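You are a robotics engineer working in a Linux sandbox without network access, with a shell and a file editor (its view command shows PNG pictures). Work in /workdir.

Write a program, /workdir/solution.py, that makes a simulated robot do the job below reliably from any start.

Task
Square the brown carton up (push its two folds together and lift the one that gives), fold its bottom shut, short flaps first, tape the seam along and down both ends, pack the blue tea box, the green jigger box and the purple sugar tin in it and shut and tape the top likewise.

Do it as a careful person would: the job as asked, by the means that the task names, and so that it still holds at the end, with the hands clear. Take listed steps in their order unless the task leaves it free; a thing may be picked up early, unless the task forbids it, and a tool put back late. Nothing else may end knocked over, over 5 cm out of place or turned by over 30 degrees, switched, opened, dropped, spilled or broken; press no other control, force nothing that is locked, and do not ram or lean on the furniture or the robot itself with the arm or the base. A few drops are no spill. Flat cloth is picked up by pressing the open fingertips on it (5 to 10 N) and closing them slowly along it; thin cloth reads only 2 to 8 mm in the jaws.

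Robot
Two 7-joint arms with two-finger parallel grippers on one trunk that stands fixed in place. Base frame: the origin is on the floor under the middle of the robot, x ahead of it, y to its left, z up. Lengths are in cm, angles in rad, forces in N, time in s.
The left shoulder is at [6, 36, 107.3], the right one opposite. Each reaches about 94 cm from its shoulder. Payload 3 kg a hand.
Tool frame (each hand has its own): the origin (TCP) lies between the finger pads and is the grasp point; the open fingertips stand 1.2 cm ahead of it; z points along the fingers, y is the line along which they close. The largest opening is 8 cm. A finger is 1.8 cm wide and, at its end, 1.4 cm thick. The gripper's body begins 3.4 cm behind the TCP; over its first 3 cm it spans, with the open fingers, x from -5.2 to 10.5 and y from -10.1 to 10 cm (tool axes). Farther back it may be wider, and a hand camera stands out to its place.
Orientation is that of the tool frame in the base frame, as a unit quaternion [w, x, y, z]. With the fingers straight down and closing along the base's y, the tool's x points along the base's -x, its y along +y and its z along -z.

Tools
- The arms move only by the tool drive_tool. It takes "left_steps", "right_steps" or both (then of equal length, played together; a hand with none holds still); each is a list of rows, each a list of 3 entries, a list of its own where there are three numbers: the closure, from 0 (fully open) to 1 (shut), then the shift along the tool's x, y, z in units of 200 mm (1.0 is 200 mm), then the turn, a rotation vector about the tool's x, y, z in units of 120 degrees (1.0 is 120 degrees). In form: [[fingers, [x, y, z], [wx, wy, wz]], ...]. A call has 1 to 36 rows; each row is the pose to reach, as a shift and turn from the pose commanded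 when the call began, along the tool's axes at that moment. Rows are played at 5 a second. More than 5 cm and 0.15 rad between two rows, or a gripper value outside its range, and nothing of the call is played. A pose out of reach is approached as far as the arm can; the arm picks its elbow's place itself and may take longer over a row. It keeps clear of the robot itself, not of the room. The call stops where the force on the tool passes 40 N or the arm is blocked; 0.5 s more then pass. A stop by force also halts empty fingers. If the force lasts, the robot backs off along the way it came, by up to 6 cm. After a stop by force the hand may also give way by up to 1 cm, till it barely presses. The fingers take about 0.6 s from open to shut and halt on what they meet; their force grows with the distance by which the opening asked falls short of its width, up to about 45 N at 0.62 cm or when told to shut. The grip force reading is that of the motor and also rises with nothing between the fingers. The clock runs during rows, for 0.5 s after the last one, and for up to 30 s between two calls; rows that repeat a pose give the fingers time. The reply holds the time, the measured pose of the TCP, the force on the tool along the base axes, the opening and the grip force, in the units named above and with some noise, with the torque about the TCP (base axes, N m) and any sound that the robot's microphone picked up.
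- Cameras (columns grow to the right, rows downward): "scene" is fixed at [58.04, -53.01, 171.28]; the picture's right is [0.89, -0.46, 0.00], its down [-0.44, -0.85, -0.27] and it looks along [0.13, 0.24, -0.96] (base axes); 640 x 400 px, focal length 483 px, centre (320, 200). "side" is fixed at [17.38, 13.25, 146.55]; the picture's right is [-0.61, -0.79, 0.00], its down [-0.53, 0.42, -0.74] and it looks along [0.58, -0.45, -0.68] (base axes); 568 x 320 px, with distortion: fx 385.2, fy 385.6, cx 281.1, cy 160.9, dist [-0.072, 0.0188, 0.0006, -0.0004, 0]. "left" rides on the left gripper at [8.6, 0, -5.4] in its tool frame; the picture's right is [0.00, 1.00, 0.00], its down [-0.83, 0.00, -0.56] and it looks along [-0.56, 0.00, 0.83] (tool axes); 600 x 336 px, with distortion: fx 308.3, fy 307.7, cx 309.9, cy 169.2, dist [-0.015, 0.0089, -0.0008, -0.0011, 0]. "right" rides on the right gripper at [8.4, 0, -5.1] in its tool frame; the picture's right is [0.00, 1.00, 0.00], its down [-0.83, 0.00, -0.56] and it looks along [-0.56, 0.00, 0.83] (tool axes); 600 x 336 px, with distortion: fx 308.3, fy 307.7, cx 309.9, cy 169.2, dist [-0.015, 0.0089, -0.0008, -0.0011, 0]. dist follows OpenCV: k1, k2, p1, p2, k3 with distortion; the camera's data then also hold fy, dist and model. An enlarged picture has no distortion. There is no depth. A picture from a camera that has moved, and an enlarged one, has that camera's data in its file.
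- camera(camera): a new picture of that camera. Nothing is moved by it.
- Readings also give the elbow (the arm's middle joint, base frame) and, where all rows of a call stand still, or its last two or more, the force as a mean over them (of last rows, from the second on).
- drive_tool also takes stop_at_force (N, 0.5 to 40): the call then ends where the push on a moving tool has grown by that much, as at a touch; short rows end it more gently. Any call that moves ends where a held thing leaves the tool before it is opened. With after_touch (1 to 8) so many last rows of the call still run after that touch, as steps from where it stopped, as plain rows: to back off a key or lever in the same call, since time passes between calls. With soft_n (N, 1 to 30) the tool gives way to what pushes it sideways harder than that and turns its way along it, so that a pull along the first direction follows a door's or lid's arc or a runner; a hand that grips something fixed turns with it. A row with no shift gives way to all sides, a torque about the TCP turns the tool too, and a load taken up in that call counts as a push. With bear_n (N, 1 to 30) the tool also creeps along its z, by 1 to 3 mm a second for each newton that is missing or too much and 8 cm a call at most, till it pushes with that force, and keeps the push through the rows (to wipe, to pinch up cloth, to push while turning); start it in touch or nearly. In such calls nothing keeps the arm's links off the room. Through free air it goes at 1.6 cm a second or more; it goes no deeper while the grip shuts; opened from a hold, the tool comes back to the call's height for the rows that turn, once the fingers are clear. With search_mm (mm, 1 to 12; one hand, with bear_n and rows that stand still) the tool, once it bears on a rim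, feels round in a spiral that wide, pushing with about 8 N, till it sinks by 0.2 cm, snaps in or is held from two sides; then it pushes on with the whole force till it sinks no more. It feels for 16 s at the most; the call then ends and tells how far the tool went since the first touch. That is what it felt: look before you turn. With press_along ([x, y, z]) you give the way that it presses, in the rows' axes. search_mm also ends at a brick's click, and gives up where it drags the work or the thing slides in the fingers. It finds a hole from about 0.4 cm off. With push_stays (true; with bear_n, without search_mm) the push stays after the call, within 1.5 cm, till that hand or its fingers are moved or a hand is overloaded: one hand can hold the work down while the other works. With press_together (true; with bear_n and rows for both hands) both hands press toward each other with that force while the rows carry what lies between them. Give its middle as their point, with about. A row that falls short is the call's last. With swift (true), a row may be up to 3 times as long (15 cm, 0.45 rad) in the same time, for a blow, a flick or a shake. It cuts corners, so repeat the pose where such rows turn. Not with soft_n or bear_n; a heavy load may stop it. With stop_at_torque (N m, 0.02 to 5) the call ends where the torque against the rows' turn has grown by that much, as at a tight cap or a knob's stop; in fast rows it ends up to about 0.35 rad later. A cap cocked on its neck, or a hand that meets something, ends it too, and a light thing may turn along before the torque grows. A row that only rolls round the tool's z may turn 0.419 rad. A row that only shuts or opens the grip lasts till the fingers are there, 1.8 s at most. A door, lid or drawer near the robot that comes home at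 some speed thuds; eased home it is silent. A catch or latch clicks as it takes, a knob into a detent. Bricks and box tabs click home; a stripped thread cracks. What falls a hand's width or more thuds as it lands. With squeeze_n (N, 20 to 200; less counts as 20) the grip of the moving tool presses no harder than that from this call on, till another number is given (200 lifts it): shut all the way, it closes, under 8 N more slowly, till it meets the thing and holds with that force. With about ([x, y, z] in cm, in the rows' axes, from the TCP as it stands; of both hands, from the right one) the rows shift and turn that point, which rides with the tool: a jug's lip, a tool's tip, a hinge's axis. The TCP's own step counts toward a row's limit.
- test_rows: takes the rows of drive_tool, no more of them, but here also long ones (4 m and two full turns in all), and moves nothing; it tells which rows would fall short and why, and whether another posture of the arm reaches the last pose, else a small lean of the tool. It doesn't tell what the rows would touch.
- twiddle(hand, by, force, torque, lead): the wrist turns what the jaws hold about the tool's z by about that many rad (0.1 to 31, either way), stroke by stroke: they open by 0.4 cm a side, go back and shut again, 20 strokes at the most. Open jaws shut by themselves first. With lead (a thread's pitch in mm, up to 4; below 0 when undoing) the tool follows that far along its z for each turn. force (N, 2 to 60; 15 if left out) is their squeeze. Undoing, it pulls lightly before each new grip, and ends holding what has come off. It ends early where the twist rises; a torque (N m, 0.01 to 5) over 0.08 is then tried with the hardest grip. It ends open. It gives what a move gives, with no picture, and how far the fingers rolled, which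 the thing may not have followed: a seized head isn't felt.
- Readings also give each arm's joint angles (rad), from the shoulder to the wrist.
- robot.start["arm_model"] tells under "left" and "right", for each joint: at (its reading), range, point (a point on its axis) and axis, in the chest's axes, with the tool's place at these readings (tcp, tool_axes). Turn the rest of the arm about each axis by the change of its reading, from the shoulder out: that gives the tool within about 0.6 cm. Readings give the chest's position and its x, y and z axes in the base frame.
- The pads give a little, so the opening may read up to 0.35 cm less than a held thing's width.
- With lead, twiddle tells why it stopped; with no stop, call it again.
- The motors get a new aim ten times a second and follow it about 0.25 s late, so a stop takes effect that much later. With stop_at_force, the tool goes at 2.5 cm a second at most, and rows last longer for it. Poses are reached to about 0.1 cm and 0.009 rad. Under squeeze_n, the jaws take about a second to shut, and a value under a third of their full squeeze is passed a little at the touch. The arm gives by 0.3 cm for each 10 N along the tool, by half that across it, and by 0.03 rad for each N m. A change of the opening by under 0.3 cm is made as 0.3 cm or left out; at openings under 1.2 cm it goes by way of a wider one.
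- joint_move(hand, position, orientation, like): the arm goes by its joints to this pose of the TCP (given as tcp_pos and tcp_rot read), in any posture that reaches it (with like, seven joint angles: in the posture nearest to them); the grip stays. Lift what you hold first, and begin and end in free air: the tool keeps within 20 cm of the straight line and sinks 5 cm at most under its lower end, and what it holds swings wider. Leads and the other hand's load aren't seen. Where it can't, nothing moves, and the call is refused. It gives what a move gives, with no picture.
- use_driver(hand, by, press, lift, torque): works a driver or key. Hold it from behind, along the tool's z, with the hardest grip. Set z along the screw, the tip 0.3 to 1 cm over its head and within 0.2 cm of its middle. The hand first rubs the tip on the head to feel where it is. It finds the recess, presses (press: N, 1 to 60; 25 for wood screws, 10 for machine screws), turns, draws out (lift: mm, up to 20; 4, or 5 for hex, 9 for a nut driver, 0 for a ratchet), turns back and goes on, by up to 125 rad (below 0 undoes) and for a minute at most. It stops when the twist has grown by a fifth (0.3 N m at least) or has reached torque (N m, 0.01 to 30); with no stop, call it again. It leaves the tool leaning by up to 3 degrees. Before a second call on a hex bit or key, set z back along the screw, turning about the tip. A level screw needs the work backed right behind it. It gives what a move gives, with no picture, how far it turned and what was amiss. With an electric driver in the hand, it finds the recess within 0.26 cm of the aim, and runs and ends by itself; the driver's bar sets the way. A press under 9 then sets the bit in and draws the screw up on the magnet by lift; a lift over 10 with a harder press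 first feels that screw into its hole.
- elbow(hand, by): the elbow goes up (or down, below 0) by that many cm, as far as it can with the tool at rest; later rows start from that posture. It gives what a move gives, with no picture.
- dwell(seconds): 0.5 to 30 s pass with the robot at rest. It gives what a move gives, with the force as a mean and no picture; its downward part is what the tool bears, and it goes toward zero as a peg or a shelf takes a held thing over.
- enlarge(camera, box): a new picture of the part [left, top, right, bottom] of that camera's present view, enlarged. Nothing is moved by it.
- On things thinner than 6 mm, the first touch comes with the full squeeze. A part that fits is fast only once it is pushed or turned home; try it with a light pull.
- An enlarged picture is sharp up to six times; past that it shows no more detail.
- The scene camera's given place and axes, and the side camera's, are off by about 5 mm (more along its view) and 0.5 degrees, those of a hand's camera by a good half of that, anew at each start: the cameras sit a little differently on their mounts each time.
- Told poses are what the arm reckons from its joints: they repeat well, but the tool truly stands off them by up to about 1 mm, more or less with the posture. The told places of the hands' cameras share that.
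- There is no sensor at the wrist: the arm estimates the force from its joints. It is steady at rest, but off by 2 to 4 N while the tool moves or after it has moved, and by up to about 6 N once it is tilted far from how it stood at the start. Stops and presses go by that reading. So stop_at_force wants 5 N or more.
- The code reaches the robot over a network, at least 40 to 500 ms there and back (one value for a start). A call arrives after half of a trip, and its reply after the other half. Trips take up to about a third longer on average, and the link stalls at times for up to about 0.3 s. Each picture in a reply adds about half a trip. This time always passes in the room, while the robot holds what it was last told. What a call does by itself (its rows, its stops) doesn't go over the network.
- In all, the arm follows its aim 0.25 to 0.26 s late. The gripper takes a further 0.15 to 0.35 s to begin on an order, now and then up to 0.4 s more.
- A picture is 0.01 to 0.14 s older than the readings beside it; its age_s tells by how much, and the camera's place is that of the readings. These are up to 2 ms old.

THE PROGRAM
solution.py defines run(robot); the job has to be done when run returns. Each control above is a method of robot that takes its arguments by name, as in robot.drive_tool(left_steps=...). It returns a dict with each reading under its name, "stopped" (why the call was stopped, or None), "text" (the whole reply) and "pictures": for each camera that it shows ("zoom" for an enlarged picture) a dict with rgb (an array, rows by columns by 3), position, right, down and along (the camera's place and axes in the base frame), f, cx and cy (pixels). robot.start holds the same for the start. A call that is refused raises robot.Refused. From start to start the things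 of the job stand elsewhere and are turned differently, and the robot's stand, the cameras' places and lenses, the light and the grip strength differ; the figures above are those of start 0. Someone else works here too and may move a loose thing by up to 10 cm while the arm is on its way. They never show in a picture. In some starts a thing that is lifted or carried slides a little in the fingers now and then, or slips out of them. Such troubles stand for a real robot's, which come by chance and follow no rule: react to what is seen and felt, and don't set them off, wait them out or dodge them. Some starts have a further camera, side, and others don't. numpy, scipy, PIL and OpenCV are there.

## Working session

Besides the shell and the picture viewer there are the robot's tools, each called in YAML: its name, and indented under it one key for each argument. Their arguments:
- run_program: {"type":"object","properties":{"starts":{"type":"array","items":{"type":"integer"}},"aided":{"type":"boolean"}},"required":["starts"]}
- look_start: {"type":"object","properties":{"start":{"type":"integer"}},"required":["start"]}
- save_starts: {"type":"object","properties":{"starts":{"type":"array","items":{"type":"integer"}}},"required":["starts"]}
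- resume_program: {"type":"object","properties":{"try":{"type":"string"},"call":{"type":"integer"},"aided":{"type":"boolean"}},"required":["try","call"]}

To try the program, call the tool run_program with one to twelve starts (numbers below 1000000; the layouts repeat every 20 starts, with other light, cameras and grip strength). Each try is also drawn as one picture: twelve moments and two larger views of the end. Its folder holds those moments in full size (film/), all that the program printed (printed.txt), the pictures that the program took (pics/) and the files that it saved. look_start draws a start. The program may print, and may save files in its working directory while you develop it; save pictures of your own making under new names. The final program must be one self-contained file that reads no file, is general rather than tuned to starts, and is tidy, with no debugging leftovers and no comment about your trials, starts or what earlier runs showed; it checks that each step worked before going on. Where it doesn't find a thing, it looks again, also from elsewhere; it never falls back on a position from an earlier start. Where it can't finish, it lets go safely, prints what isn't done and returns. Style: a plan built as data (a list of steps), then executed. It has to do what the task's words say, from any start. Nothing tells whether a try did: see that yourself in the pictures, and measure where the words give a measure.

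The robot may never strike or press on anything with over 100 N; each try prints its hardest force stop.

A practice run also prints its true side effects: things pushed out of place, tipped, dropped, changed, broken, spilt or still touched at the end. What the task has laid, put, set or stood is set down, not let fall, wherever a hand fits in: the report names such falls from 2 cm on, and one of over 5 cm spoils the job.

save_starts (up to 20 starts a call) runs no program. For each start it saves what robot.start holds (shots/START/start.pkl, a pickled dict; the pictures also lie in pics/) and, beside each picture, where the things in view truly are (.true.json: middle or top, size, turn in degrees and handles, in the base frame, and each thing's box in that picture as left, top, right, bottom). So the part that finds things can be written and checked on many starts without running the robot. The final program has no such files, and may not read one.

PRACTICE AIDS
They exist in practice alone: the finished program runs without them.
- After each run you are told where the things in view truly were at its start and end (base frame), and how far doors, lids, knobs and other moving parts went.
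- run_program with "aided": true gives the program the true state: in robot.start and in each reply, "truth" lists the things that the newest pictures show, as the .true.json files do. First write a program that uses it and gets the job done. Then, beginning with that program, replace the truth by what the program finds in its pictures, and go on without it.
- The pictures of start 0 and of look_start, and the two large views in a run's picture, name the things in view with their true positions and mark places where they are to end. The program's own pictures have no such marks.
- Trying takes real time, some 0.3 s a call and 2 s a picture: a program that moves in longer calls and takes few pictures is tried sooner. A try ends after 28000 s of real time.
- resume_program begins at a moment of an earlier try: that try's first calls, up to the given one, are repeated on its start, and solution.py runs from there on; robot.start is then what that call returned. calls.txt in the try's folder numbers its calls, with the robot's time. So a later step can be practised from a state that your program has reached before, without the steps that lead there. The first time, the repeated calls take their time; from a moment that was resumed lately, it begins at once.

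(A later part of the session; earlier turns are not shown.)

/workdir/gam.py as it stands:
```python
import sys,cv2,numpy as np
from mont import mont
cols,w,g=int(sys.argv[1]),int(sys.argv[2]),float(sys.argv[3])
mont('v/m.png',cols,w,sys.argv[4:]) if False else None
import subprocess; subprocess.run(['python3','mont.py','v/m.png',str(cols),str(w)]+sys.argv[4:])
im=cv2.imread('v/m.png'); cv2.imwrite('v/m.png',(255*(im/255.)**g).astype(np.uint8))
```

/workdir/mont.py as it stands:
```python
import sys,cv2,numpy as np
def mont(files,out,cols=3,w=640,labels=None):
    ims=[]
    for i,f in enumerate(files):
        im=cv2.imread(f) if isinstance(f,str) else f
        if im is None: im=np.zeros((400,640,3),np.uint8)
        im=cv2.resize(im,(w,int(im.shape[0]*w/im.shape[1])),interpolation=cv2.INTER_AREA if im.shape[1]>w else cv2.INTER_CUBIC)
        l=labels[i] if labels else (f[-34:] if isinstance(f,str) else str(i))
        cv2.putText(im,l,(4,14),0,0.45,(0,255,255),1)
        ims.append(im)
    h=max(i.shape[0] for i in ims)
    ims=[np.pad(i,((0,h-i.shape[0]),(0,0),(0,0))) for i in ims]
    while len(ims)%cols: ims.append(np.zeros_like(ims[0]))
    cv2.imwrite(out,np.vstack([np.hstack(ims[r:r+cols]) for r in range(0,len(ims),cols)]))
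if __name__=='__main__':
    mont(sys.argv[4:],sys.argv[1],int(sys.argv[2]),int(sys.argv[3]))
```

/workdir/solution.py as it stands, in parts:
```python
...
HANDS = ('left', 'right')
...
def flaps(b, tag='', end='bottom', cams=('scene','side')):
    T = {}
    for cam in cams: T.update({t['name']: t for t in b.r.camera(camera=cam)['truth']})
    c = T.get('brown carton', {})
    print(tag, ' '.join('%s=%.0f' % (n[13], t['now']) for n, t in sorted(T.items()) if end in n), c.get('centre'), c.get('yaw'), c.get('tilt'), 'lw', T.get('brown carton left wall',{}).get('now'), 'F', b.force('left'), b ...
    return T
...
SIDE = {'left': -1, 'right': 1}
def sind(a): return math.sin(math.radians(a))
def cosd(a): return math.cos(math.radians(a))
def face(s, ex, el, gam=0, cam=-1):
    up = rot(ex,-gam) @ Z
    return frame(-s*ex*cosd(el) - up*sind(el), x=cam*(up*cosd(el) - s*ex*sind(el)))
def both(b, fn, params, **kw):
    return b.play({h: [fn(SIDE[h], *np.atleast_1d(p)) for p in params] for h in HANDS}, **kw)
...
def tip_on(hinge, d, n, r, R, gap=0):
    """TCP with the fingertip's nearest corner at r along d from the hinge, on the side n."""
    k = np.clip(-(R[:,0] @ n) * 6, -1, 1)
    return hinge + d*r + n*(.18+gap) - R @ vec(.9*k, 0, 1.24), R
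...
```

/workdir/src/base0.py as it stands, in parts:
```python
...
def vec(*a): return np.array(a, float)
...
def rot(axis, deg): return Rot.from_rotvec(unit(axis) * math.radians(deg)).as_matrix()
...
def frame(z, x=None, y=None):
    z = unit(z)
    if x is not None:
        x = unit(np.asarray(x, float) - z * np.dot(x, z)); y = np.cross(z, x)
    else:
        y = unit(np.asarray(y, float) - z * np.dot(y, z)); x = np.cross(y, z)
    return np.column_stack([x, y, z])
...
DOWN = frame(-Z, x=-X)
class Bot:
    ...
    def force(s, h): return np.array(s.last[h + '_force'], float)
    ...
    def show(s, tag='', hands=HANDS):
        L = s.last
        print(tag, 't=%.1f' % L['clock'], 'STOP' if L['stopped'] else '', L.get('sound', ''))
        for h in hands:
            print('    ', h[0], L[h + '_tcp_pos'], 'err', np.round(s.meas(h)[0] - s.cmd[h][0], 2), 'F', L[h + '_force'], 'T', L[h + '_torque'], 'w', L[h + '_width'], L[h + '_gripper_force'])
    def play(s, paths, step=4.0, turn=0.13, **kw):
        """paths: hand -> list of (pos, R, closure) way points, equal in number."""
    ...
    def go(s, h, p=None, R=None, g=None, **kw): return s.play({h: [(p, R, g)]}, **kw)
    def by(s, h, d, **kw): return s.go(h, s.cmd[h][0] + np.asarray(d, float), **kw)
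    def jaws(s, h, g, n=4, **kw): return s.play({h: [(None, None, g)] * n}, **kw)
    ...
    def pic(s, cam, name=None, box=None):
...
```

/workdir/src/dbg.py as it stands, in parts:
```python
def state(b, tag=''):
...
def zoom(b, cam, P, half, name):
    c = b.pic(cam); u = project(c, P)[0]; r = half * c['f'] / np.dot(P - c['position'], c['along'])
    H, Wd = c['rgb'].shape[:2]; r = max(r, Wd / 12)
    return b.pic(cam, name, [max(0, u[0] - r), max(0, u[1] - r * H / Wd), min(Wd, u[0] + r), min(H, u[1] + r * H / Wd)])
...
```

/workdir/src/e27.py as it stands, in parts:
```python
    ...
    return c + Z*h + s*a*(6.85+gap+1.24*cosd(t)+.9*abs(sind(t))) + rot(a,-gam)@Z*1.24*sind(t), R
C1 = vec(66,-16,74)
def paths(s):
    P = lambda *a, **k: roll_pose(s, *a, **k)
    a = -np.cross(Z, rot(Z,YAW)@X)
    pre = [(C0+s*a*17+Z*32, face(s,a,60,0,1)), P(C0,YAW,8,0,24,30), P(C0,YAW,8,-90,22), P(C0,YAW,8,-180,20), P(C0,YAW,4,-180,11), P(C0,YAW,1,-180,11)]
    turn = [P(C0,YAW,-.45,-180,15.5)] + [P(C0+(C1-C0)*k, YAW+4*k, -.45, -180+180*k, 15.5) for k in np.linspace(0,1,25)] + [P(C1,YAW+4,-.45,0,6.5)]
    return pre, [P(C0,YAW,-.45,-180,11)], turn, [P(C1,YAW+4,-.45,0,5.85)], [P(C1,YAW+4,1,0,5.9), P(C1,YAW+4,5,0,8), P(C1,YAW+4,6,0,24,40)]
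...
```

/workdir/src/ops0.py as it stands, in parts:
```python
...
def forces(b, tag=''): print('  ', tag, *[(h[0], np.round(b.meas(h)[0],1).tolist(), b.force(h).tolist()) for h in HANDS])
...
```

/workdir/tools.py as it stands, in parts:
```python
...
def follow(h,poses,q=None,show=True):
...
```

View /workdir/v/m.png

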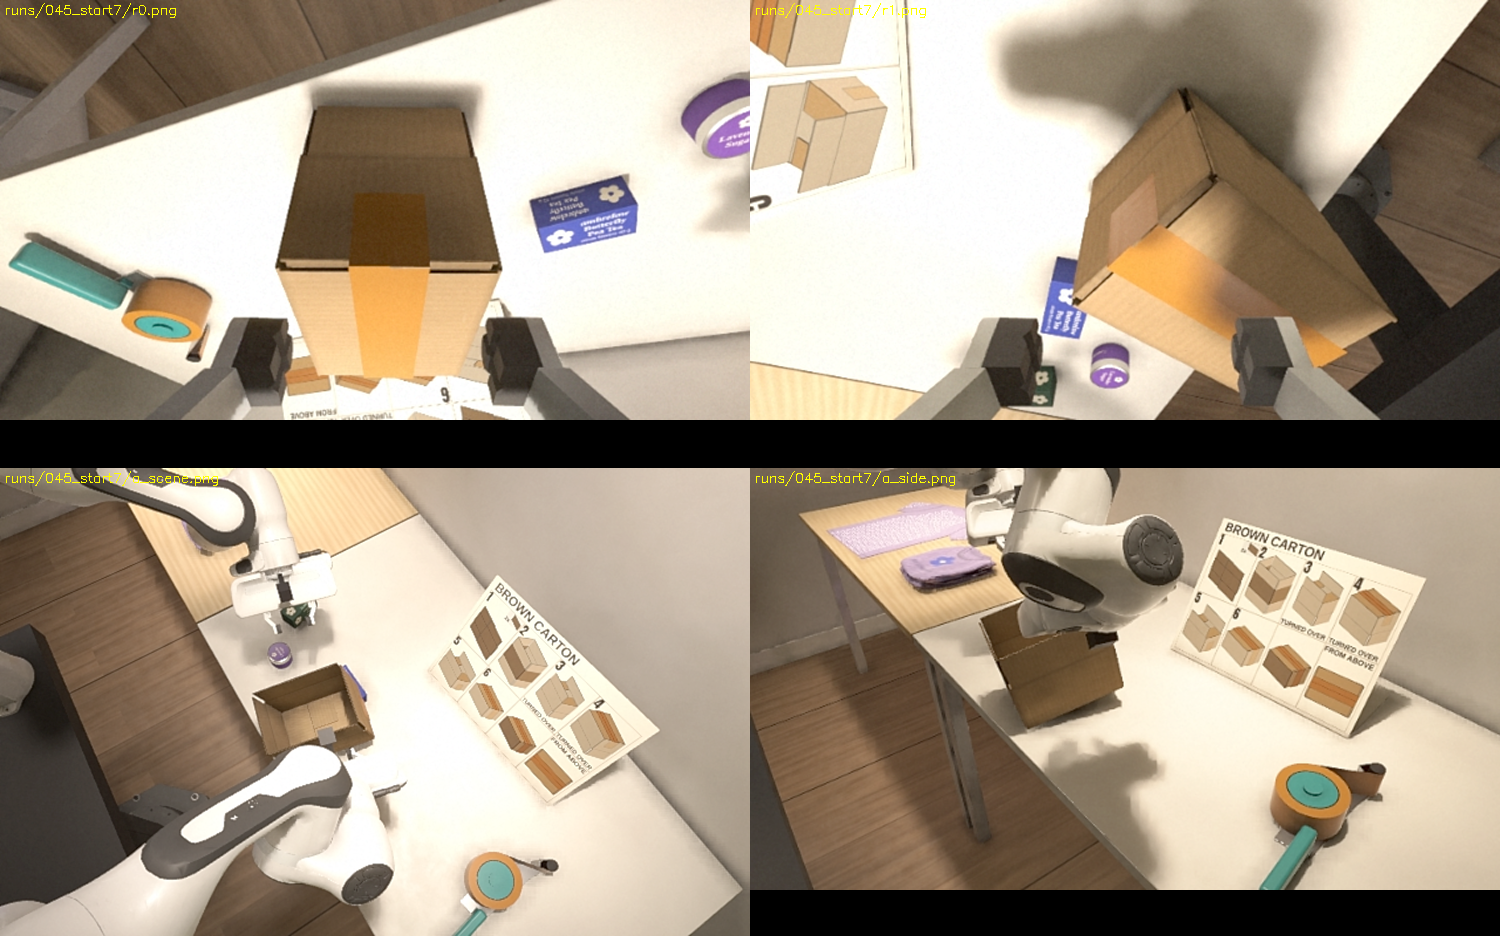

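```bash
cd /workdir; ls runs/045_start7/film; sed -n '246,275p' runs/045_start7/calls.txt | tr '\n' ';'; python3 gam.py 3 600 1 $(ls runs/045_start7/film/* | sed -n '4,9p')
```

```text
00_432s.png
01_455s.png
02_455s.png
03_479s.png
04_479s.png
05_508s.png
06_508s.png
07_535s.png
08_535s.png
09_553s.png
10_553s.png
11_554s.png
246 467.2 s drive_tool;247 469.4 s drive_tool;248 471.6 s drive_tool;249 473.7 s drive_tool;250 477.3 s drive_tool;251 478.6 s drive_tool;252 479.1 s camera;253 480.5 s drive_tool;254 484.9 s drive_tool;255 486.0 s drive_tool;256 486.3 s camera;257 487.7 s drive_tool;258 491.7 s drive_tool;259 497.5 s drive_tool;260 504.2 s drive_tool;261 507.8 s drive_tool;262 509.1 s drive_tool;263 511.3 s drive_tool;264 513.4 s drive_tool;265 516.7 s drive_tool;266 524.7 s drive_tool;267 528.5 s drive_tool;268 535.1 s drive_tool;269 543.1 s drive_tool;270 548.0 s drive_tool;271 549.6 s drive_tool;272 553.1 s drive_tool;273 553.4 s camera;274 553.8 s camera;
```

View /workdir/v/m.png

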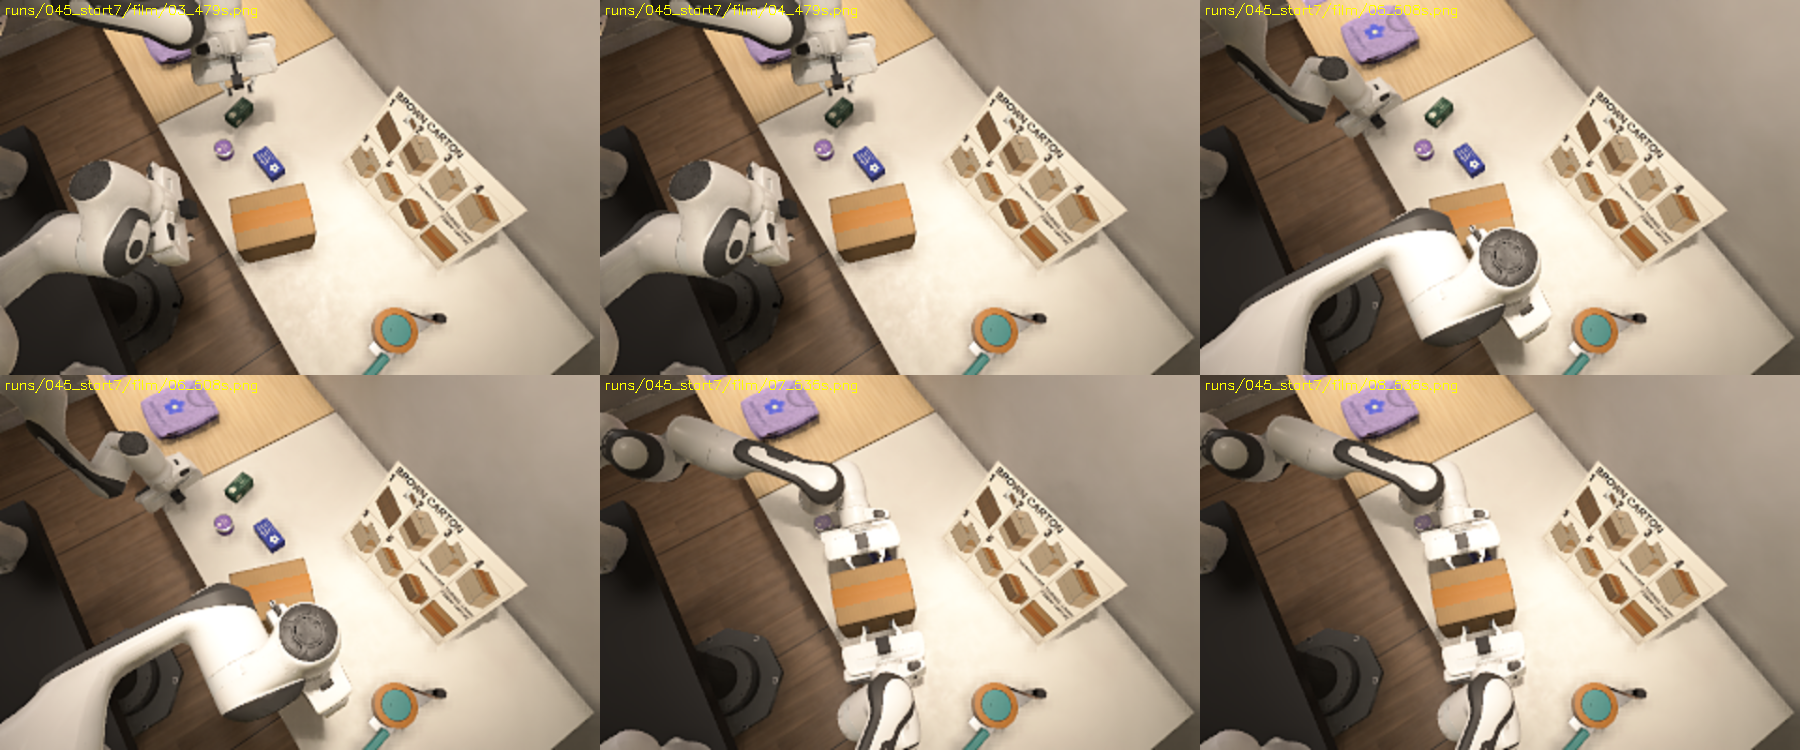

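```bash
cd /workdir; cat > src/e28.py <<'E'
def run(robot):
    b = Bot(robot); print(robot.start['text'][:900]); b.pic('left','l0'); zoom(b,'scene',vec(75,-6,78),14,'z0')
E
./mk e28
```

```text
(no output)
```

resume_program:
  try: "045_start7"
  call: 259

```text
start 7: the program ran to its end; ended at 499 s after 3 calls; force stops 0; side effects: kit tea is still touched; picture: runs/046_start7/film.png
truly, at the start (base frame, cm): brown carton middle [65.2, -26.4, 74.2], turned -83.0 degrees; blue tea box middle [75.6, -5.8, 76.1], turned 95.0 degrees; brown carton inside top [60.8, -27.0, 80.8], turned -83.0 degrees; green jigger box middle [76.8, 15.2, 76.1], turned 19.0 degrees; purple sugar tin middle [66.3, 5.7, 76.0], turned 93.0 degrees; brown carton left bottom flap middle [56.9, -24.5, 74.8], turned to 0.0 degrees (shut 90.0, open 0.0); brown carton front bottom flap middle [56.9, -27.5, 74.2], turned to 0.0 degrees (shut 90.0, open 0.0); brown carton back bottom flap middle [58.6, -40.4, 75.0], turned to 0.0 degrees (shut 90.0, open 0.0); brown carton left wall middle [64.8, -23.4, 74.8], turned to 2.0 degrees (shut 90.0, open 0.0); brown carton right bottom flap middle [59.4, -43.3, 74.4], turned to -0.0 degrees (shut 90.0, open 0.0); brown carton back wall middle [66.9, -39.3, 75.0], turned to 178.0 degrees (shut 90.0, open 0.0); brown carton right wall middle [67.3, -42.3, 74.4], turned to 2.0 degrees (shut 90.0, open 0.0); brown carton left top flap middle [72.8, -22.4, 74.8], turned to 0.0 degrees (shut 90.0, open 0.0); brown carton front top flap middle [73.5, -25.3, 74.2], turned to 0.0 degrees (shut 90.0, open 0.0); brown carton back top flap middle [75.2, -38.2, 75.0], turned to 0.0 degrees (shut 90.0, open 0.0)
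truly, at the end (base frame, cm): brown carton middle [64.0, -31.1, 85.6], turned -19.0 degrees; blue tea box middle [78.8, -4.8, 76.0], turned 93.0 degrees; brown carton inside top [66.1, -24.7, 90.1], turned -19.0 degrees; green jigger box middle [76.8, 15.2, 76.1], turned 19.0 degrees; purple sugar tin middle [66.3, 5.7, 76.0], turned 93.0 degrees; brown carton back wall middle [68.5, -18.5, 85.6], turned to 91.0 degrees (shut 90.0, open 0.0); brown carton back bottom flap middle [67.4, -21.6, 90.7], turned to 90.3 degrees (shut 90.0, open 0.0); brown carton right top flap middle [75.4, -27.9, 77.7], turned to -0.0 degrees (shut 90.0, open 0.0); brown carton right wall middle [75.4, -27.9, 85.6], turned to 89.0 degrees (shut 90.0, open 0.0); brown carton front bottom flap middle [65.1, -27.9, 90.7], turned to 90.3 degrees (shut 90.0, open 0.0); brown carton right bottom flap middle [72.3, -26.8, 90.3], turned to 90.0 degrees (shut 90.0, open 0.0); brown carton left top flap middle [57.1, -21.6, 77.7], turned to 0.0 degrees (shut 90.0, open 0.0); brown carton left wall middle [57.1, -21.6, 85.6], turned to 89.0 degrees (shut 90.0, open 0.0); brown carton left bottom flap middle [60.2, -22.8, 90.3], turned to 90.0 degrees (shut 90.0, open 0.0); brown carton front top flap middle [64.0, -31.0, 77.3], turned to 1.2 degrees (shut 90.0, open 0.0); teal tape gun middle [75.0, -65.1, 76.9], turned 10.0 degrees
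truly, parts that move: brown carton left bottom flap turns from 90 (shut) to 0 (open) degrees: 0 at the start, 0 to 90 on the way, 90 at the end; brown carton front bottom flap turns from 90 (shut) to 0 (open) degrees: 0 at the start, 0 to 90.3 on the way, 90.3 at the end; brown carton back bottom flap turns from 90 (shut) to 0 (open) degrees: 0 at the start, 0 to 90.3 on the way, 90.3 at the end; brown carton left wall turns from 90 (shut) to 0 (open) degrees: 2 at the start, 2 to 89 on the way, 89 at the end; brown carton right bottom flap turns from 90 (shut) to 0 (open) degrees: -0 at the start, -0 to 90 on the way, 90 at the end; brown carton back wall turns from 90 (shut) to 0 (open) degrees: 178 at the start, 91 to 178 on the way, 91 at the end; brown carton right wall turns from 90 (shut) to 0 (open) degrees: 2 at the start, 2 to 89 on the way, 89 at the end; brown carton left top flap turns from 90 (shut) to 0 (open) degrees: 0 at the start, 0 to 0 on the way, 0 at the end
clock: 497.5
left_tcp_pos: [75.97, -5.45, 78.56]
left_tcp_rot: [0.066, 0.672, 0.735, 0.058]
left_force: [-8.3, 4.9, 27.7]
left_torque: [0.27, -0.88, 0.33]
left_width: 7.96
left_gripper_force: 0.1
left_joint angles: [0.323, 1.272, 0.452, 0.874, -0.63, 0.949, -0.695]
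left_elbow: [35.59, 22.29, 109.5]
right_tcp_pos: [61.86, -44.97, 108.05]
right_tcp_rot: [-0.004, -0.002, 1.0, 0.0]
right_force: [0.7, 0.0, -1.4]
right_torque: [-0.01, 0.23, -0.05]
right_width: 5.21
right_gripper_force: 0.1
right_joint angles: [1.854, -0.133, -1.972, 1.976, -0.136, 1.126, -0.065]
right_elbow: [15.3, -41.0, 138.21]
left joints allow a turn about the tool's z of: [2.967, -2.967]
chest position: [-0.07, 0.02, 107.28]
chest axes: [[1.0, 0.0, 0.0009], [0.0, 1.0, -0.0001], [-0.0009, 0.0001, 1.0]]
stops so far: 1, the hardest at 40 N
```

```bash
cd /workdir; python3 gam.py 2 700 1 runs/046_start7/{l0,z0}.png
```

```text
(no output)
```

View /workdir/v/m.png

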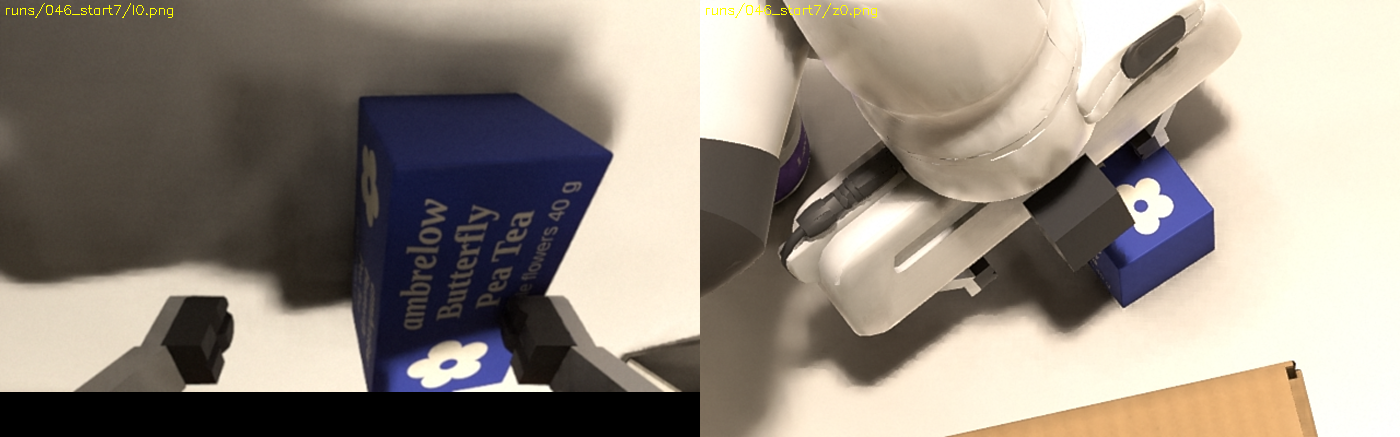

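```bash
cd /workdir
python3 - <<'E'
s=open('/workdir/src/e27.py').read()
s=s[:s.index('def run')].replace('C1 = vec(66,-16,74)','C1 = vec(66,-10,74)')
s+='''
def where(b, name):
    for cam in ('left','scene','side'):
        T = {t['name']: t for t in b.r.camera(camera=cam)['truth']}
        if name in T: return vec(*T[name]['centre']), T[name]['yaw']
def pick(b, name, tilt=0):
    p, yaw = where(b, name); yaw = 180 if 'tin' in name else yaw % 180 + (180 if yaw % 180 < 60 else 0)
    R = frame(rot(Y,-tilt)@-Z, x=rot(Z,yaw)@X)
    for z in (25,18,12,8,5):
        b.go('left', p+Z*z, R, 0); p, _ = where(b, name); print(name, z, p)
    b.go('left', p+Z*5); b.go('left', p+Z*.9); b.jaws('left', 1, 3, squeeze_n=20); b.show(hands=['left']); b.by('left', Z*10); print('weight', b.force('left'))
def run(robot):
    b = Bot(robot); b.grip = {'left': 0, 'right': .35}
    for name, tilt, to in (('blue tea box', 10, vec(60,22,77.1)), ('purple sugar tin', 0, vec(70,25,77))):
        pick(b, name, tilt); b.go('left', to+Z*10); b.go('left', to, step=2); b.jaws('left', 0, 2); b.by('left', Z*25)
    b.go('left', vec(62,0,108), DOWN, .35)
    L, Rr = paths(-1), paths(1)
    for i, st in enumerate((4,.25,2,.2,2)):
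        b.play({'left': L[i], 'right': Rr[i]}, step=st); forces(b, str(i))
    state(b, 'a')
'''
open('/workdir/src/e29.py','w').write(s)
E
./mk e29
```

```text
(no output)
```

resume_program:
  try: "045_start7"
  call: 258
  aided: true

```text
start 7: the program crashed; ended at 495 s after 2 calls; force stops 0; side effects: none; picture: runs/047_start7/film.png
truly, at the start (base frame, cm): brown carton middle [65.2, -26.4, 74.2], turned -83.0 degrees; blue tea box middle [75.6, -5.8, 76.1], turned 95.0 degrees; brown carton inside top [60.8, -27.0, 80.8], turned -83.0 degrees; green jigger box middle [76.8, 15.2, 76.1], turned 19.0 degrees; purple sugar tin middle [66.3, 5.7, 76.0], turned 93.0 degrees; brown carton left bottom flap middle [56.9, -24.5, 74.8], turned to 0.0 degrees (shut 90.0, open 0.0); brown carton front bottom flap middle [56.9, -27.5, 74.2], turned to 0.0 degrees (shut 90.0, open 0.0); brown carton back bottom flap middle [58.6, -40.4, 75.0], turned to 0.0 degrees (shut 90.0, open 0.0); brown carton left wall middle [64.8, -23.4, 74.8], turned to 2.0 degrees (shut 90.0, open 0.0); brown carton right bottom flap middle [59.4, -43.3, 74.4], turned to -0.0 degrees (shut 90.0, open 0.0); brown carton back wall middle [66.9, -39.3, 75.0], turned to 178.0 degrees (shut 90.0, open 0.0); brown carton right wall middle [67.3, -42.3, 74.4], turned to 2.0 degrees (shut 90.0, open 0.0); brown carton left top flap middle [72.8, -22.4, 74.8], turned to 0.0 degrees (shut 90.0, open 0.0); brown carton front top flap middle [73.5, -25.3, 74.2], turned to 0.0 degrees (shut 90.0, open 0.0); brown carton back top flap middle [75.2, -38.2, 75.0], turned to 0.0 degrees (shut 90.0, open 0.0)
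truly, at the end (base frame, cm): brown carton middle [64.0, -31.1, 85.6], turned -19.0 degrees; blue tea box middle [75.6, -5.8, 76.1], turned 95.0 degrees; brown carton inside top [66.1, -24.7, 90.1], turned -19.0 degrees; green jigger box middle [76.8, 15.2, 76.1], turned 19.0 degrees; purple sugar tin middle [66.3, 5.7, 76.0], turned 93.0 degrees; brown carton front bottom flap middle [65.1, -27.9, 90.7], turned to 90.3 degrees (shut 90.0, open 0.0); brown carton back wall middle [68.5, -18.5, 85.6], turned to 91.0 degrees (shut 90.0, open 0.0); brown carton back bottom flap middle [67.4, -21.6, 90.7], turned to 90.3 degrees (shut 90.0, open 0.0); brown carton right bottom flap middle [72.3, -26.8, 90.3], turned to 90.0 degrees (shut 90.0, open 0.0); brown carton left bottom flap middle [60.2, -22.8, 90.3], turned to 90.0 degrees (shut 90.0, open 0.0); brown carton right wall middle [75.4, -27.9, 85.6], turned to 89.0 degrees (shut 90.0, open 0.0); brown carton left wall middle [57.1, -21.6, 85.6], turned to 89.0 degrees (shut 90.0, open 0.0); brown carton front top flap middle [64.0, -31.0, 77.3], turned to 1.2 degrees (shut 90.0, open 0.0); brown carton right top flap middle [75.4, -27.9, 77.7], turned to -0.0 degrees (shut 90.0, open 0.0); brown carton left top flap middle [57.1, -21.6, 77.7], turned to 0.0 degrees (shut 90.0, open 0.0); teal tape gun middle [75.0, -65.1, 76.9], turned 10.0 degrees
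truly, parts that move: brown carton left bottom flap turns from 90 (shut) to 0 (open) degrees: 0 at the start, 0 to 90 on the way, 90 at the end; brown carton front bottom flap turns from 90 (shut) to 0 (open) degrees: 0 at the start, 0 to 90.3 on the way, 90.3 at the end; brown carton back bottom flap turns from 90 (shut) to 0 (open) degrees: 0 at the start, 0 to 90.3 on the way, 90.3 at the end; brown carton left wall turns from 90 (shut) to 0 (open) degrees: 2 at the start, 2 to 89 on the way, 89 at the end; brown carton right bottom flap turns from 90 (shut) to 0 (open) degrees: -0 at the start, -0 to 90 on the way, 90 at the end; brown carton back wall turns from 90 (shut) to 0 (open) degrees: 178 at the start, 91 to 178 on the way, 91 at the end; brown carton right wall turns from 90 (shut) to 0 (open) degrees: 2 at the start, 2 to 89 on the way, 89 at the end; brown carton left top flap turns from 90 (shut) to 0 (open) degrees: 0 at the start, 0 to 0 on the way, 0 at the end
  OFF left [-0.74  7.11  0.88] [-0.45 -0.27  1.95] [0.272, 1.098, 0.387, 0.511, -0.049, 1.649, 0.948]
Traceback (most recent call last):
  File "solution.py", line 266, in run
    pick(b, name, tilt); b.go('left', to+Z*10); b.go('left', to, step=2); b.jaws('left', 0, 2); b.by('left', Z*25)
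    ~~~~^^^^^^^^^^^^^^^
  File "solution.py", line 261, in pick
    b.go('left', p+Z*z, R, 0); p, _ = where(b, name); print(name, z, p)
    ~~~~^^^^^^^^^^^^^^^^^^^^^
  File "solution.py", line 73, in go
    def go(s, h, p=None, R=None, g=None, **kw): return s.play({h: [(p, R, g)]}, **kw)
                                                       ~~~~~~^^^^^^^^^^^^^^^^^^^^^^^^
  File "solution.py", line 69, in play
    if off and not s.last['stopped'] and not kw: raise RuntimeError('fell short')
                                                 ^^^^^^^^^^^^^^^^^^^^^^^^^^^^^^^^
RuntimeError: fell short
```

```bash
cd /workdir; sed -i 's/for z in (25,18,12,8,5)/for z in (16,12,8,5)/; s/(.blue tea box., 10,/("blue tea box", 12,/' src/e29.py; ./mk e29; python3 -c "
from tools import *
exec(open('solution.py').read())
R = frame(rot(Y,-12)@-Z, x=rot(Z,95)@X)
follow('left',[(vec(75.6,-5.8,92),R),(vec(78.8,-4.8,92),R),(vec(78.8,-4.8,77),R)])
for h in HANDS:
    P=sum(paths(SIDE[h]),[]); follow(h,P[-6:]); print()"
```

```text
[75.6 -5.8 92. ] err 0.00 margin 0.77 [ 0.43  0.96  0.22  1.04 -0.35  1.   -0.78] wrist [ 65.  -0. 111.]
[78.8 -4.8 92. ] err 0.00 margin 0.61 [ 0.44  1.12  0.21  0.75 -0.33  1.11 -0.85] wrist [ 68.   0. 111.]
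[78.8 -4.8 77. ] err 0.12 margin 0.25 [ 0.5   1.48  0.12  0.46 -0.26  1.02 -0.87] wrist [67.  0. 96.]
[68.  -2.5 89.8] err 0.00 margin 0.81 [0.13 0.92 0.24 1.43 1.28 1.29 0.84] wrist [ 67.  18. 100.]
[68.  -2.5 80.8] err 0.00 margin 0.61 [0.15 1.12 0.22 1.31 1.28 1.28 0.77] wrist [67. 17. 91.]
[68.  -2.5 80.1] err 0.00 margin 0.59 [0.15 1.13 0.22 1.29 1.28 1.28 0.77] wrist [67. 17. 91.]
[68.4 -1.1 80.2] err 0.00 margin 0.60 [0.13 1.13 0.21 1.3  1.27 1.3  0.77] wrist [67. 19. 91.]
[69.4  2.8 82.3] err 0.00 margin 0.63 [0.09 1.08 0.18 1.33 1.25 1.36 0.78] wrist [68. 23. 93.]
[69.7  3.9 98.8] err 0.00 margin 0.77 [0.28 0.62 0.   1.51 0.96 1.21 1.13] wrist [ 66.  19. 115.]

[ 64.  -17.5  89.8] err 0.00 margin 0.93 [-0.12  0.52  0.16  2.11  1.68  1.18  0.52] wrist [ 55. -34. 102.]
[ 64.  -17.5  80.8] err 0.00 margin 0.96 [-0.13  0.75  0.17  2.    1.69  1.17  0.39] wrist [ 56. -35.  93.]
[ 64.  -17.5  80.1] err 0.00 margin 0.96 [-0.14  0.76  0.18  1.99  1.68  1.17  0.38] wrist [ 56. -35.  92.]
[ 63.6 -18.9  80.2] err 0.00 margin 0.97 [-0.16  0.76  0.17  2.01  1.66  1.18  0.38] wrist [ 56. -36.  92.]
[ 62.6 -22.8  82.3] err 0.00 margin 0.97 [-0.22  0.68  0.15  2.07  1.6   1.23  0.4 ] wrist [ 54. -40.  95.]
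[ 62.3 -23.9  98.8] err 0.00 margin 0.82 [-0.07  0.15  0.11  2.21  1.18  0.89  1.02] wrist [ 52. -34. 116.]
```

```bash
cd /workdir; sed -i 's/("blue tea box", 12,/("blue tea box", 16,/; s/b.go(.left., p+Z\*.9)/b.go("left", p+Z*1.2)/; s/vec(60,22,77.1)/vec(60,22,77.4)/; s/vec(70,25,77)/vec(72,26,77.3)/' src/e29.py; ./mk e29
```

```text
(no output)
```

resume_program:
  try: "045_start7"
  call: 258
  aided: true

```text
start 7: the program ran to its end; ended at 575 s after 44 calls; force stops 0; side effects: none; picture: runs/048_start7/film.png
truly, at the start (base frame, cm): brown carton middle [65.2, -26.4, 74.2], turned -83.0 degrees; blue tea box middle [75.6, -5.8, 76.1], turned 95.0 degrees; brown carton inside top [60.8, -27.0, 80.8], turned -83.0 degrees; green jigger box middle [76.8, 15.2, 76.1], turned 19.0 degrees; purple sugar tin middle [66.3, 5.7, 76.0], turned 93.0 degrees; brown carton left bottom flap middle [56.9, -24.5, 74.8], turned to 0.0 degrees (shut 90.0, open 0.0); brown carton front bottom flap middle [56.9, -27.5, 74.2], turned to 0.0 degrees (shut 90.0, open 0.0); brown carton back bottom flap middle [58.6, -40.4, 75.0], turned to 0.0 degrees (shut 90.0, open 0.0); brown carton left wall middle [64.8, -23.4, 74.8], turned to 2.0 degrees (shut 90.0, open 0.0); brown carton right bottom flap middle [59.4, -43.3, 74.4], turned to -0.0 degrees (shut 90.0, open 0.0); brown carton back wall middle [66.9, -39.3, 75.0], turned to 178.0 degrees (shut 90.0, open 0.0); brown carton right wall middle [67.3, -42.3, 74.4], turned to 2.0 degrees (shut 90.0, open 0.0); brown carton left top flap middle [72.8, -22.4, 74.8], turned to 0.0 degrees (shut 90.0, open 0.0); brown carton front top flap middle [73.5, -25.3, 74.2], turned to 0.0 degrees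 (shut 90.0, open 0.0); brown carton back top flap middle [75.2, -38.2, 75.0], turned to 0.0 degrees (shut 90.0, open 0.0)
truly, at the end (base frame, cm): brown carton middle [64.4, -16.5, 79.2], turned 165.0 degrees; blue tea box middle [60.3, 22.1, 76.1], turned 94.0 degrees; brown carton inside top [66.2, -10.1, 74.8], turned 165.0 degrees; green jigger box middle [76.8, 15.2, 76.1], turned 19.0 degrees; purple sugar tin middle [72.0, 26.1, 76.0], turned 94.0 degrees; brown carton front top flap middle [64.4, -16.4, 87.6], turned to 0.8 degrees (shut 90.0, open 0.0); brown carton back top flap middle [67.7, -3.6, 87.6], turned to 1.2 degrees (shut 90.0, open 0.0); brown carton right top flap middle [56.7, -7.5, 87.2], turned to -0.0 degrees (shut 90.0, open 0.0); brown carton left top flap middle [75.4, -12.6, 87.2], turned to 0.0 degrees (shut 90.0, open 0.0); brown carton back wall middle [67.7, -3.5, 79.2], turned to 91.0 degrees (shut 90.0, open 0.0); brown carton right wall middle [56.7, -7.5, 79.2], turned to 89.0 degrees (shut 90.0, open 0.0); brown carton left wall middle [75.4, -12.6, 79.2], turned to 89.0 degrees (shut 90.0, open 0.0); brown carton front bottom flap middle [65.3, -13.3, 74.2], turned to 90.2 degrees (shut 90.0, open 0.0); brown carton back bottom flap middle [66.8, -6.7, 74.2], turned to 90.3 degrees (shut 90.0, open 0.0); brown carton right bottom flap middle [59.9, -8.3, 74.6], turned to 89.9 degrees (shut 90.0, open 0.0); brown carton left bottom flap middle [72.2, -11.7, 74.6], turned to 89.9 degrees (shut 90.0, open 0.0)
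truly, parts that move: brown carton left bottom flap turns from 90 (shut) to 0 (open) degrees: 0 at the start, 0 to 90 on the way, 89.9 at the end; brown carton front bottom flap turns from 90 (shut) to 0 (open) degrees: 0 at the start, 0 to 90.3 on the way, 90.2 at the end; brown carton back bottom flap turns from 90 (shut) to 0 (open) degrees: 0 at the start, 0 to 90.3 on the way, 90.3 at the end; brown carton left wall turns from 90 (shut) to 0 (open) degrees: 2 at the start, 2 to 89 on the way, 89 at the end; brown carton right bottom flap turns from 90 (shut) to 0 (open) degrees: -0 at the start, -0 to 90 on the way, 89.9 at the end; brown carton back wall turns from 90 (shut) to 0 (open) degrees: 178 at the start, 91 to 178 on the way, 91 at the end; brown carton right wall turns from 90 (shut) to 0 (open) degrees: 2 at the start, 2 to 89 on the way, 89 at the end; brown carton left top flap turns from 90 (shut) to 0 (open) degrees: 0 at the start, 0 to 0 on the way, 0 at the end
blue tea box 16 [75.6 -5.8 76.1]
blue tea box 12 [75.6 -5.8 76.1]
blue tea box 8 [80.6 -3.7 76.1]
blue tea box 5 [80.6 -3.7 76.1]
 t=508.4  
     l [80.51, -3.69, 77.36] err [-0.09  0.01  0.06] F [0.1, -0.3, 1.8] T [0.17, 0.08, 0.18] w 5.34 19.5
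weight [-1.2  0.1  0. ]
purple sugar tin 16 [66.3  5.7 76. ]
purple sugar tin 12 [66.3  5.7 76. ]
purple sugar tin 8 [66.3  5.7 76. ]
purple sugar tin 5 [66.3  5.7 76. ]
 t=531.4  
     l [66.27, 5.68, 77.24] err [-0.03 -0.02  0.04] F [0.0, 1.6, 0.5] T [0.04, -0.01, -0.09] w 5.55 20.5
weight [ 0.2  0.9 -1.6]
   0 ('l', [69.2, -16.0, 85.2], [-2.2, 0.7, -2.1]) ('r', [63.1, -33.4, 85.2], [-0.4, -2.0, -4.1])
   1 ('l', [68.9, -17.0, 85.2], [-0.1, 5.9, -0.5]) ('r', [63.6, -32.5, 85.2], [-1.7, -10.8, -2.6])
   2 ('l', [68.1, -2.2, 80.7], [-1.7, 6.4, -1.4]) ('r', [63.9, -17.9, 80.8], [1.6, -9.8, -4.0])
   3 ('l', [68.1, -2.1, 80.2], [-1.9, 8.5, 2.9]) ('r', [64.0, -17.9, 80.2], [0.9, -7.1, 0.9])
   4 ('l', [69.6, 3.9, 98.7], [-0.4, -0.8, -0.3]) ('r', [62.2, -23.9, 98.8], [-0.1, -1.9, -3.7])
== a t=574 bb=90 fb=90 lb=90 rb=90 bt=1 ft=1 lt=0 rt=-0 bw=91 lw=89 rw=89 | carton [64.4, -16.5, 79.2] 165.0 90
```

```bash
cd /workdir; tail -1 runs/048_start7/calls.txt
cat > src/e30.py <<'E'
c = vec(66.05,-10.05,74); ex = rot(Z,-15) @ X; ey = np.cross(Z,ex); a_ = -ey
W = lambda x,y,z: c + x*ex + y*ey + z*Z
def splay(s, a, r, el=80, gap=0):
    d = s*a_*sind(a) + Z*cosd(a); n = -s*a_*cosd(a) + Z*sind(a)
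    return tip_on(c + s*a_*6.67 + Z*10.3, d, n, r, face(s, a_, el, 0, -1), gap)
def path(a): return (a, np.interp(a,[0,60,90,140],[5.2,4.5,3.5,3]), np.interp(a,[0,90],[75,85]))
def run(robot):
    b = Bot(robot); b.grip = {'left': .35, 'right': .35}
    b.play({'left': [(vec(68,12,100), DOWN, 0), (vec(72,26.1,88),), (vec(72,26.1,78),)], 'right': [(vec(60,-35,100), DOWN), (None,), (None,)]}); b.jaws('left', 1, 3, squeeze_n=20)
    b.play({'left': [(vec(72,26,98),), (W(0,0,24),), (W(0,0,14),)]}); b.jaws('left', .2, 5); b.show(hands=['left']); print(b.last.get('heard')); b.by('left', Z*12)
    b.grip = {'left': .5, 'right': .5}
    both(b, splay, [(0,12,75,-3)]); both(b, splay, [(0,10,75,.5), (0,5.2,75,.5)]); flaps(b,'free','top')
    a0 = 0
    for amax in (30,60,90,120,145):
        ok = both(b, splay, [path(a) for a in np.linspace(a0, amax, 7)]); flaps(b, 'at %d' % amax, 'top'); a0 = amax
        if not ok: break
    state(b,'a'); b.last = robot.dwell(seconds=10)
    both(b, splay, [path(a) for a in np.linspace(a0, 50, 7)] + [(40,12,75,3)]); flaps(b, 'rest', 'top'); state(b,'b')
E
./mk e30; python3 -c "
from tools import *
exec(open('solution.py').read())
for h in HANDS:
    s=SIDE[h]; follow(h,[splay(s,0,12,75,-3),splay(s,*path(0)),splay(s,*path(90)),splay(s,*path(145))]); print()"
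```

```text
302 575.1 s camera
[68.4 -1.4 97.7] err 0.00 margin 0.76 [ 0.25  0.64  0.31  1.45  0.09  1.02 -1.38] wrist [ 62.   8. 117.]
[67.6 -4.3 90.9] err 0.00 margin 0.98 [ 0.3   0.74  0.3   1.45  0.07  0.9  -1.36] wrist [ 61.   5. 110.]
[68.6 -0.6 85.8] err 0.00 margin 0.93 [ 0.37  0.79  0.19  1.46 -0.06  0.87 -1.3 ] wrist [ 61.   6. 106.]
[68.5 -0.8 83.1] err 0.00 margin 0.89 [ 0.37  0.84  0.18  1.45 -0.07  0.84 -1.29] wrist [ 61.   5. 104.]

[ 63.7 -18.7  97.7] err 0.00 margin 0.87 [ 0.1   0.22  0.16  2.08  0.29  0.74 -1.27] wrist [ 54. -24. 117.]
[ 64.5 -15.8  90.9] err 0.00 margin 0.96 [ 0.14  0.37  0.17  2.06  0.29  0.6  -1.25] wrist [ 54. -21. 110.]
[ 63.5 -19.5  85.8] err 0.00 margin 0.96 [ 0.21  0.44  0.06  2.07  0.09  0.58 -1.12] wrist [ 54. -23. 106.]
[ 63.6 -19.3  83.1] err 0.00 margin 0.97 [ 0.22  0.5   0.06  2.06  0.09  0.54 -1.12] wrist [ 54. -23. 103.]
```

resume_program:
  try: "048_start7"
  call: 302
  aided: true

```text
start 7: the program ran to its end; ended at 629 s after 32 calls; force stops 0; side effects: kit sugar was dropped, not set down; purple sugar tin was let fall 8 cm into its place; picture: runs/049_start7/film.png
truly, at the start (base frame, cm): brown carton middle [65.2, -26.4, 74.2], turned -83.0 degrees; blue tea box middle [75.6, -5.8, 76.1], turned 95.0 degrees; brown carton inside top [60.8, -27.0, 80.8], turned -83.0 degrees; green jigger box middle [76.8, 15.2, 76.1], turned 19.0 degrees; purple sugar tin middle [66.3, 5.7, 76.0], turned 93.0 degrees; brown carton left bottom flap middle [56.9, -24.5, 74.8], turned to 0.0 degrees (shut 90.0, open 0.0); brown carton front bottom flap middle [56.9, -27.5, 74.2], turned to 0.0 degrees (shut 90.0, open 0.0); brown carton back bottom flap middle [58.6, -40.4, 75.0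], turned to 0.0 degrees (shut 90.0, open 0.0); brown carton left wall middle [64.8, -23.4, 74.8], turned to 2.0 degrees (shut 90.0, open 0.0); brown carton right bottom flap middle [59.4, -43.3, 74.4], turned to -0.0 degrees (shut 90.0, open 0.0); brown carton back wall middle [66.9, -39.3, 75.0], turned to 178.0 degrees (shut 90.0, open 0.0); brown carton right wall middle [67.3, -42.3, 74.4], turned to 2.0 degrees (shut 90.0, open 0.0); brown carton left top flap middle [72.8, -22.4, 74.8], turned to 0.0 degrees (shut 90.0, open 0.0); brown carton front top flap middle [73.5, -25.3, 74.2], turned to 0.0 degrees (shut 90.0, open 0.0); brown carton back top flap middle [75.2, -38.2, 75.0], turned to 0.0 degrees (shut 90.0, open 0.0)
truly, at the end (base frame, cm): brown carton middle [64.4, -16.6, 79.2], turned 165.0 degrees; blue tea box middle [60.3, 22.1, 76.1], turned 94.0 degrees; brown carton inside top [66.1, -10.1, 74.8], turned 165.0 degrees; green jigger box middle [76.8, 15.2, 76.1], turned 19.0 degrees; purple sugar tin middle [65.9, -10.0, 76.4], turned 94.0 degrees; brown carton back top flap middle [68.5, -0.4, 84.8], turned to -82.2 degrees (shut 90.0, open 0.0); brown carton front top flap middle [63.6, -19.8, 84.7], turned to -83.0 degrees (shut 90.0, open 0.0); brown carton left top flap middle [75.4, -12.6, 87.2], turned to 0.0 degrees (shut 90.0, open 0.0); brown carton right top flap middle [56.7, -7.6, 87.2], turned to -0.0 degrees (shut 90.0, open 0.0); brown carton back wall middle [67.6, -3.6, 79.2], turned to 91.0 degrees (shut 90.0, open 0.0); brown carton left wall middle [75.4, -12.6, 79.2], turned to 89.0 degrees (shut 90.0, open 0.0); brown carton right wall middle [56.7, -7.6, 79.2], turned to 89.0 degrees (shut 90.0, open 0.0); brown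 carton back bottom flap middle [66.8, -6.8, 74.2], turned to 90.1 degrees (shut 90.0, open 0.0); brown carton left bottom flap middle [72.2, -11.8, 74.5], turned to 89.7 degrees (shut 90.0, open 0.0); brown carton right bottom flap middle [59.9, -8.4, 74.5], turned to 89.7 degrees (shut 90.0, open 0.0)
truly, parts that move: brown carton left bottom flap turns from 90 (shut) to 0 (open) degrees: 0 at the start, 0 to 90 on the way, 89.7 at the end; brown carton front bottom flap turns from 90 (shut) to 0 (open) degrees: 0 at the start, 0 to 90.3 on the way, 90.1 at the end; brown carton back bottom flap turns from 90 (shut) to 0 (open) degrees: 0 at the start, 0 to 90.3 on the way, 90.1 at the end; brown carton left wall turns from 90 (shut) to 0 (open) degrees: 2 at the start, 2 to 89 on the way, 89 at the end; brown carton right bottom flap turns from 90 (shut) to 0 (open) degrees: -0 at the start, -0 to 90 on the way, 89.7 at the end; brown carton back wall turns from 90 (shut) to 0 (open) degrees: 178 at the start, 91 to 178 on the way, 91 at the end; brown carton right wall turns from 90 (shut) to 0 (open) degrees: 2 at the start, 2 to 89 on the way, 89 at the end; brown carton left top flap turns from 90 (shut) to 0 (open) degrees: 0 at the start, 0 to 0 on the way, 0 at the end
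 t=590.4  
     l [66.11, -9.99, 87.91] err [ 0.06  0.06 -0.09] F [-1.1, 1.1, 0.7] T [0.0, 0.3, -0.05] w 6.4 0.1
thud
free b=0 f=-0 l=0 r=-0 [64.4, -16.5, 79.2] 165.0 90 lw 89.0 F [ 0.1  0.5 -0.9] [ 0.6 -1.8 -0.6]
at 30 b=-27 f=-28 l=0 r=-0 [64.4, -16.5, 79.2] 165.0 90 lw 89.0 F [-1.8 -5.   2.8] [2.  5.  0.2]
at 60 b=-57 f=-58 l=0 r=-0 [64.4, -16.5, 79.2] 165.0 90 lw 89.0 F [-1.7 -1.1  6.6] [-1.5  3.1  4.7]
at 90 b=-86 f=-87 l=0 r=-0 [64.4, -16.5, 79.2] 165.0 90 lw 89.0 F [-0.2  2.1  5.7] [ 1.3 -0.6  6. ]
at 120 b=-111 f=-114 l=0 r=-0 [64.4, -16.5, 79.2] 165.0 90 lw 89.0 F [-2.3  0.1  7.8] [-0.8  0.2  7. ]
at 145 b=-136 f=-137 l=0 r=-0 [64.4, -16.5, 79.2] 165.0 90 lw 89.0 F [0.3 5.1 4.7] [-3.5 -4.9  4.7]
== a t=612 bb=90 fb=90 lb=90 rb=90 bt=-136 ft=-137 lt=0 rt=-0 bw=91 lw=89 rw=89 | carton [64.4, -16.5, 79.2] 165.0 90 
rest b=-82 f=-83 l=0 r=-0 [64.4, -16.6, 79.2] 165.0 90 lw 89.0 F [-0.3  1.   0. ] [ 0.1 -1.  -1.9]
== b t=627 bb=90 fb=90 lb=90 rb=90 bt=-82 ft=-83 lt=0 rt=-0 bw=91 lw=89 rw=89 | carton [64.4, -16.6, 79.2] 165.0 90
```

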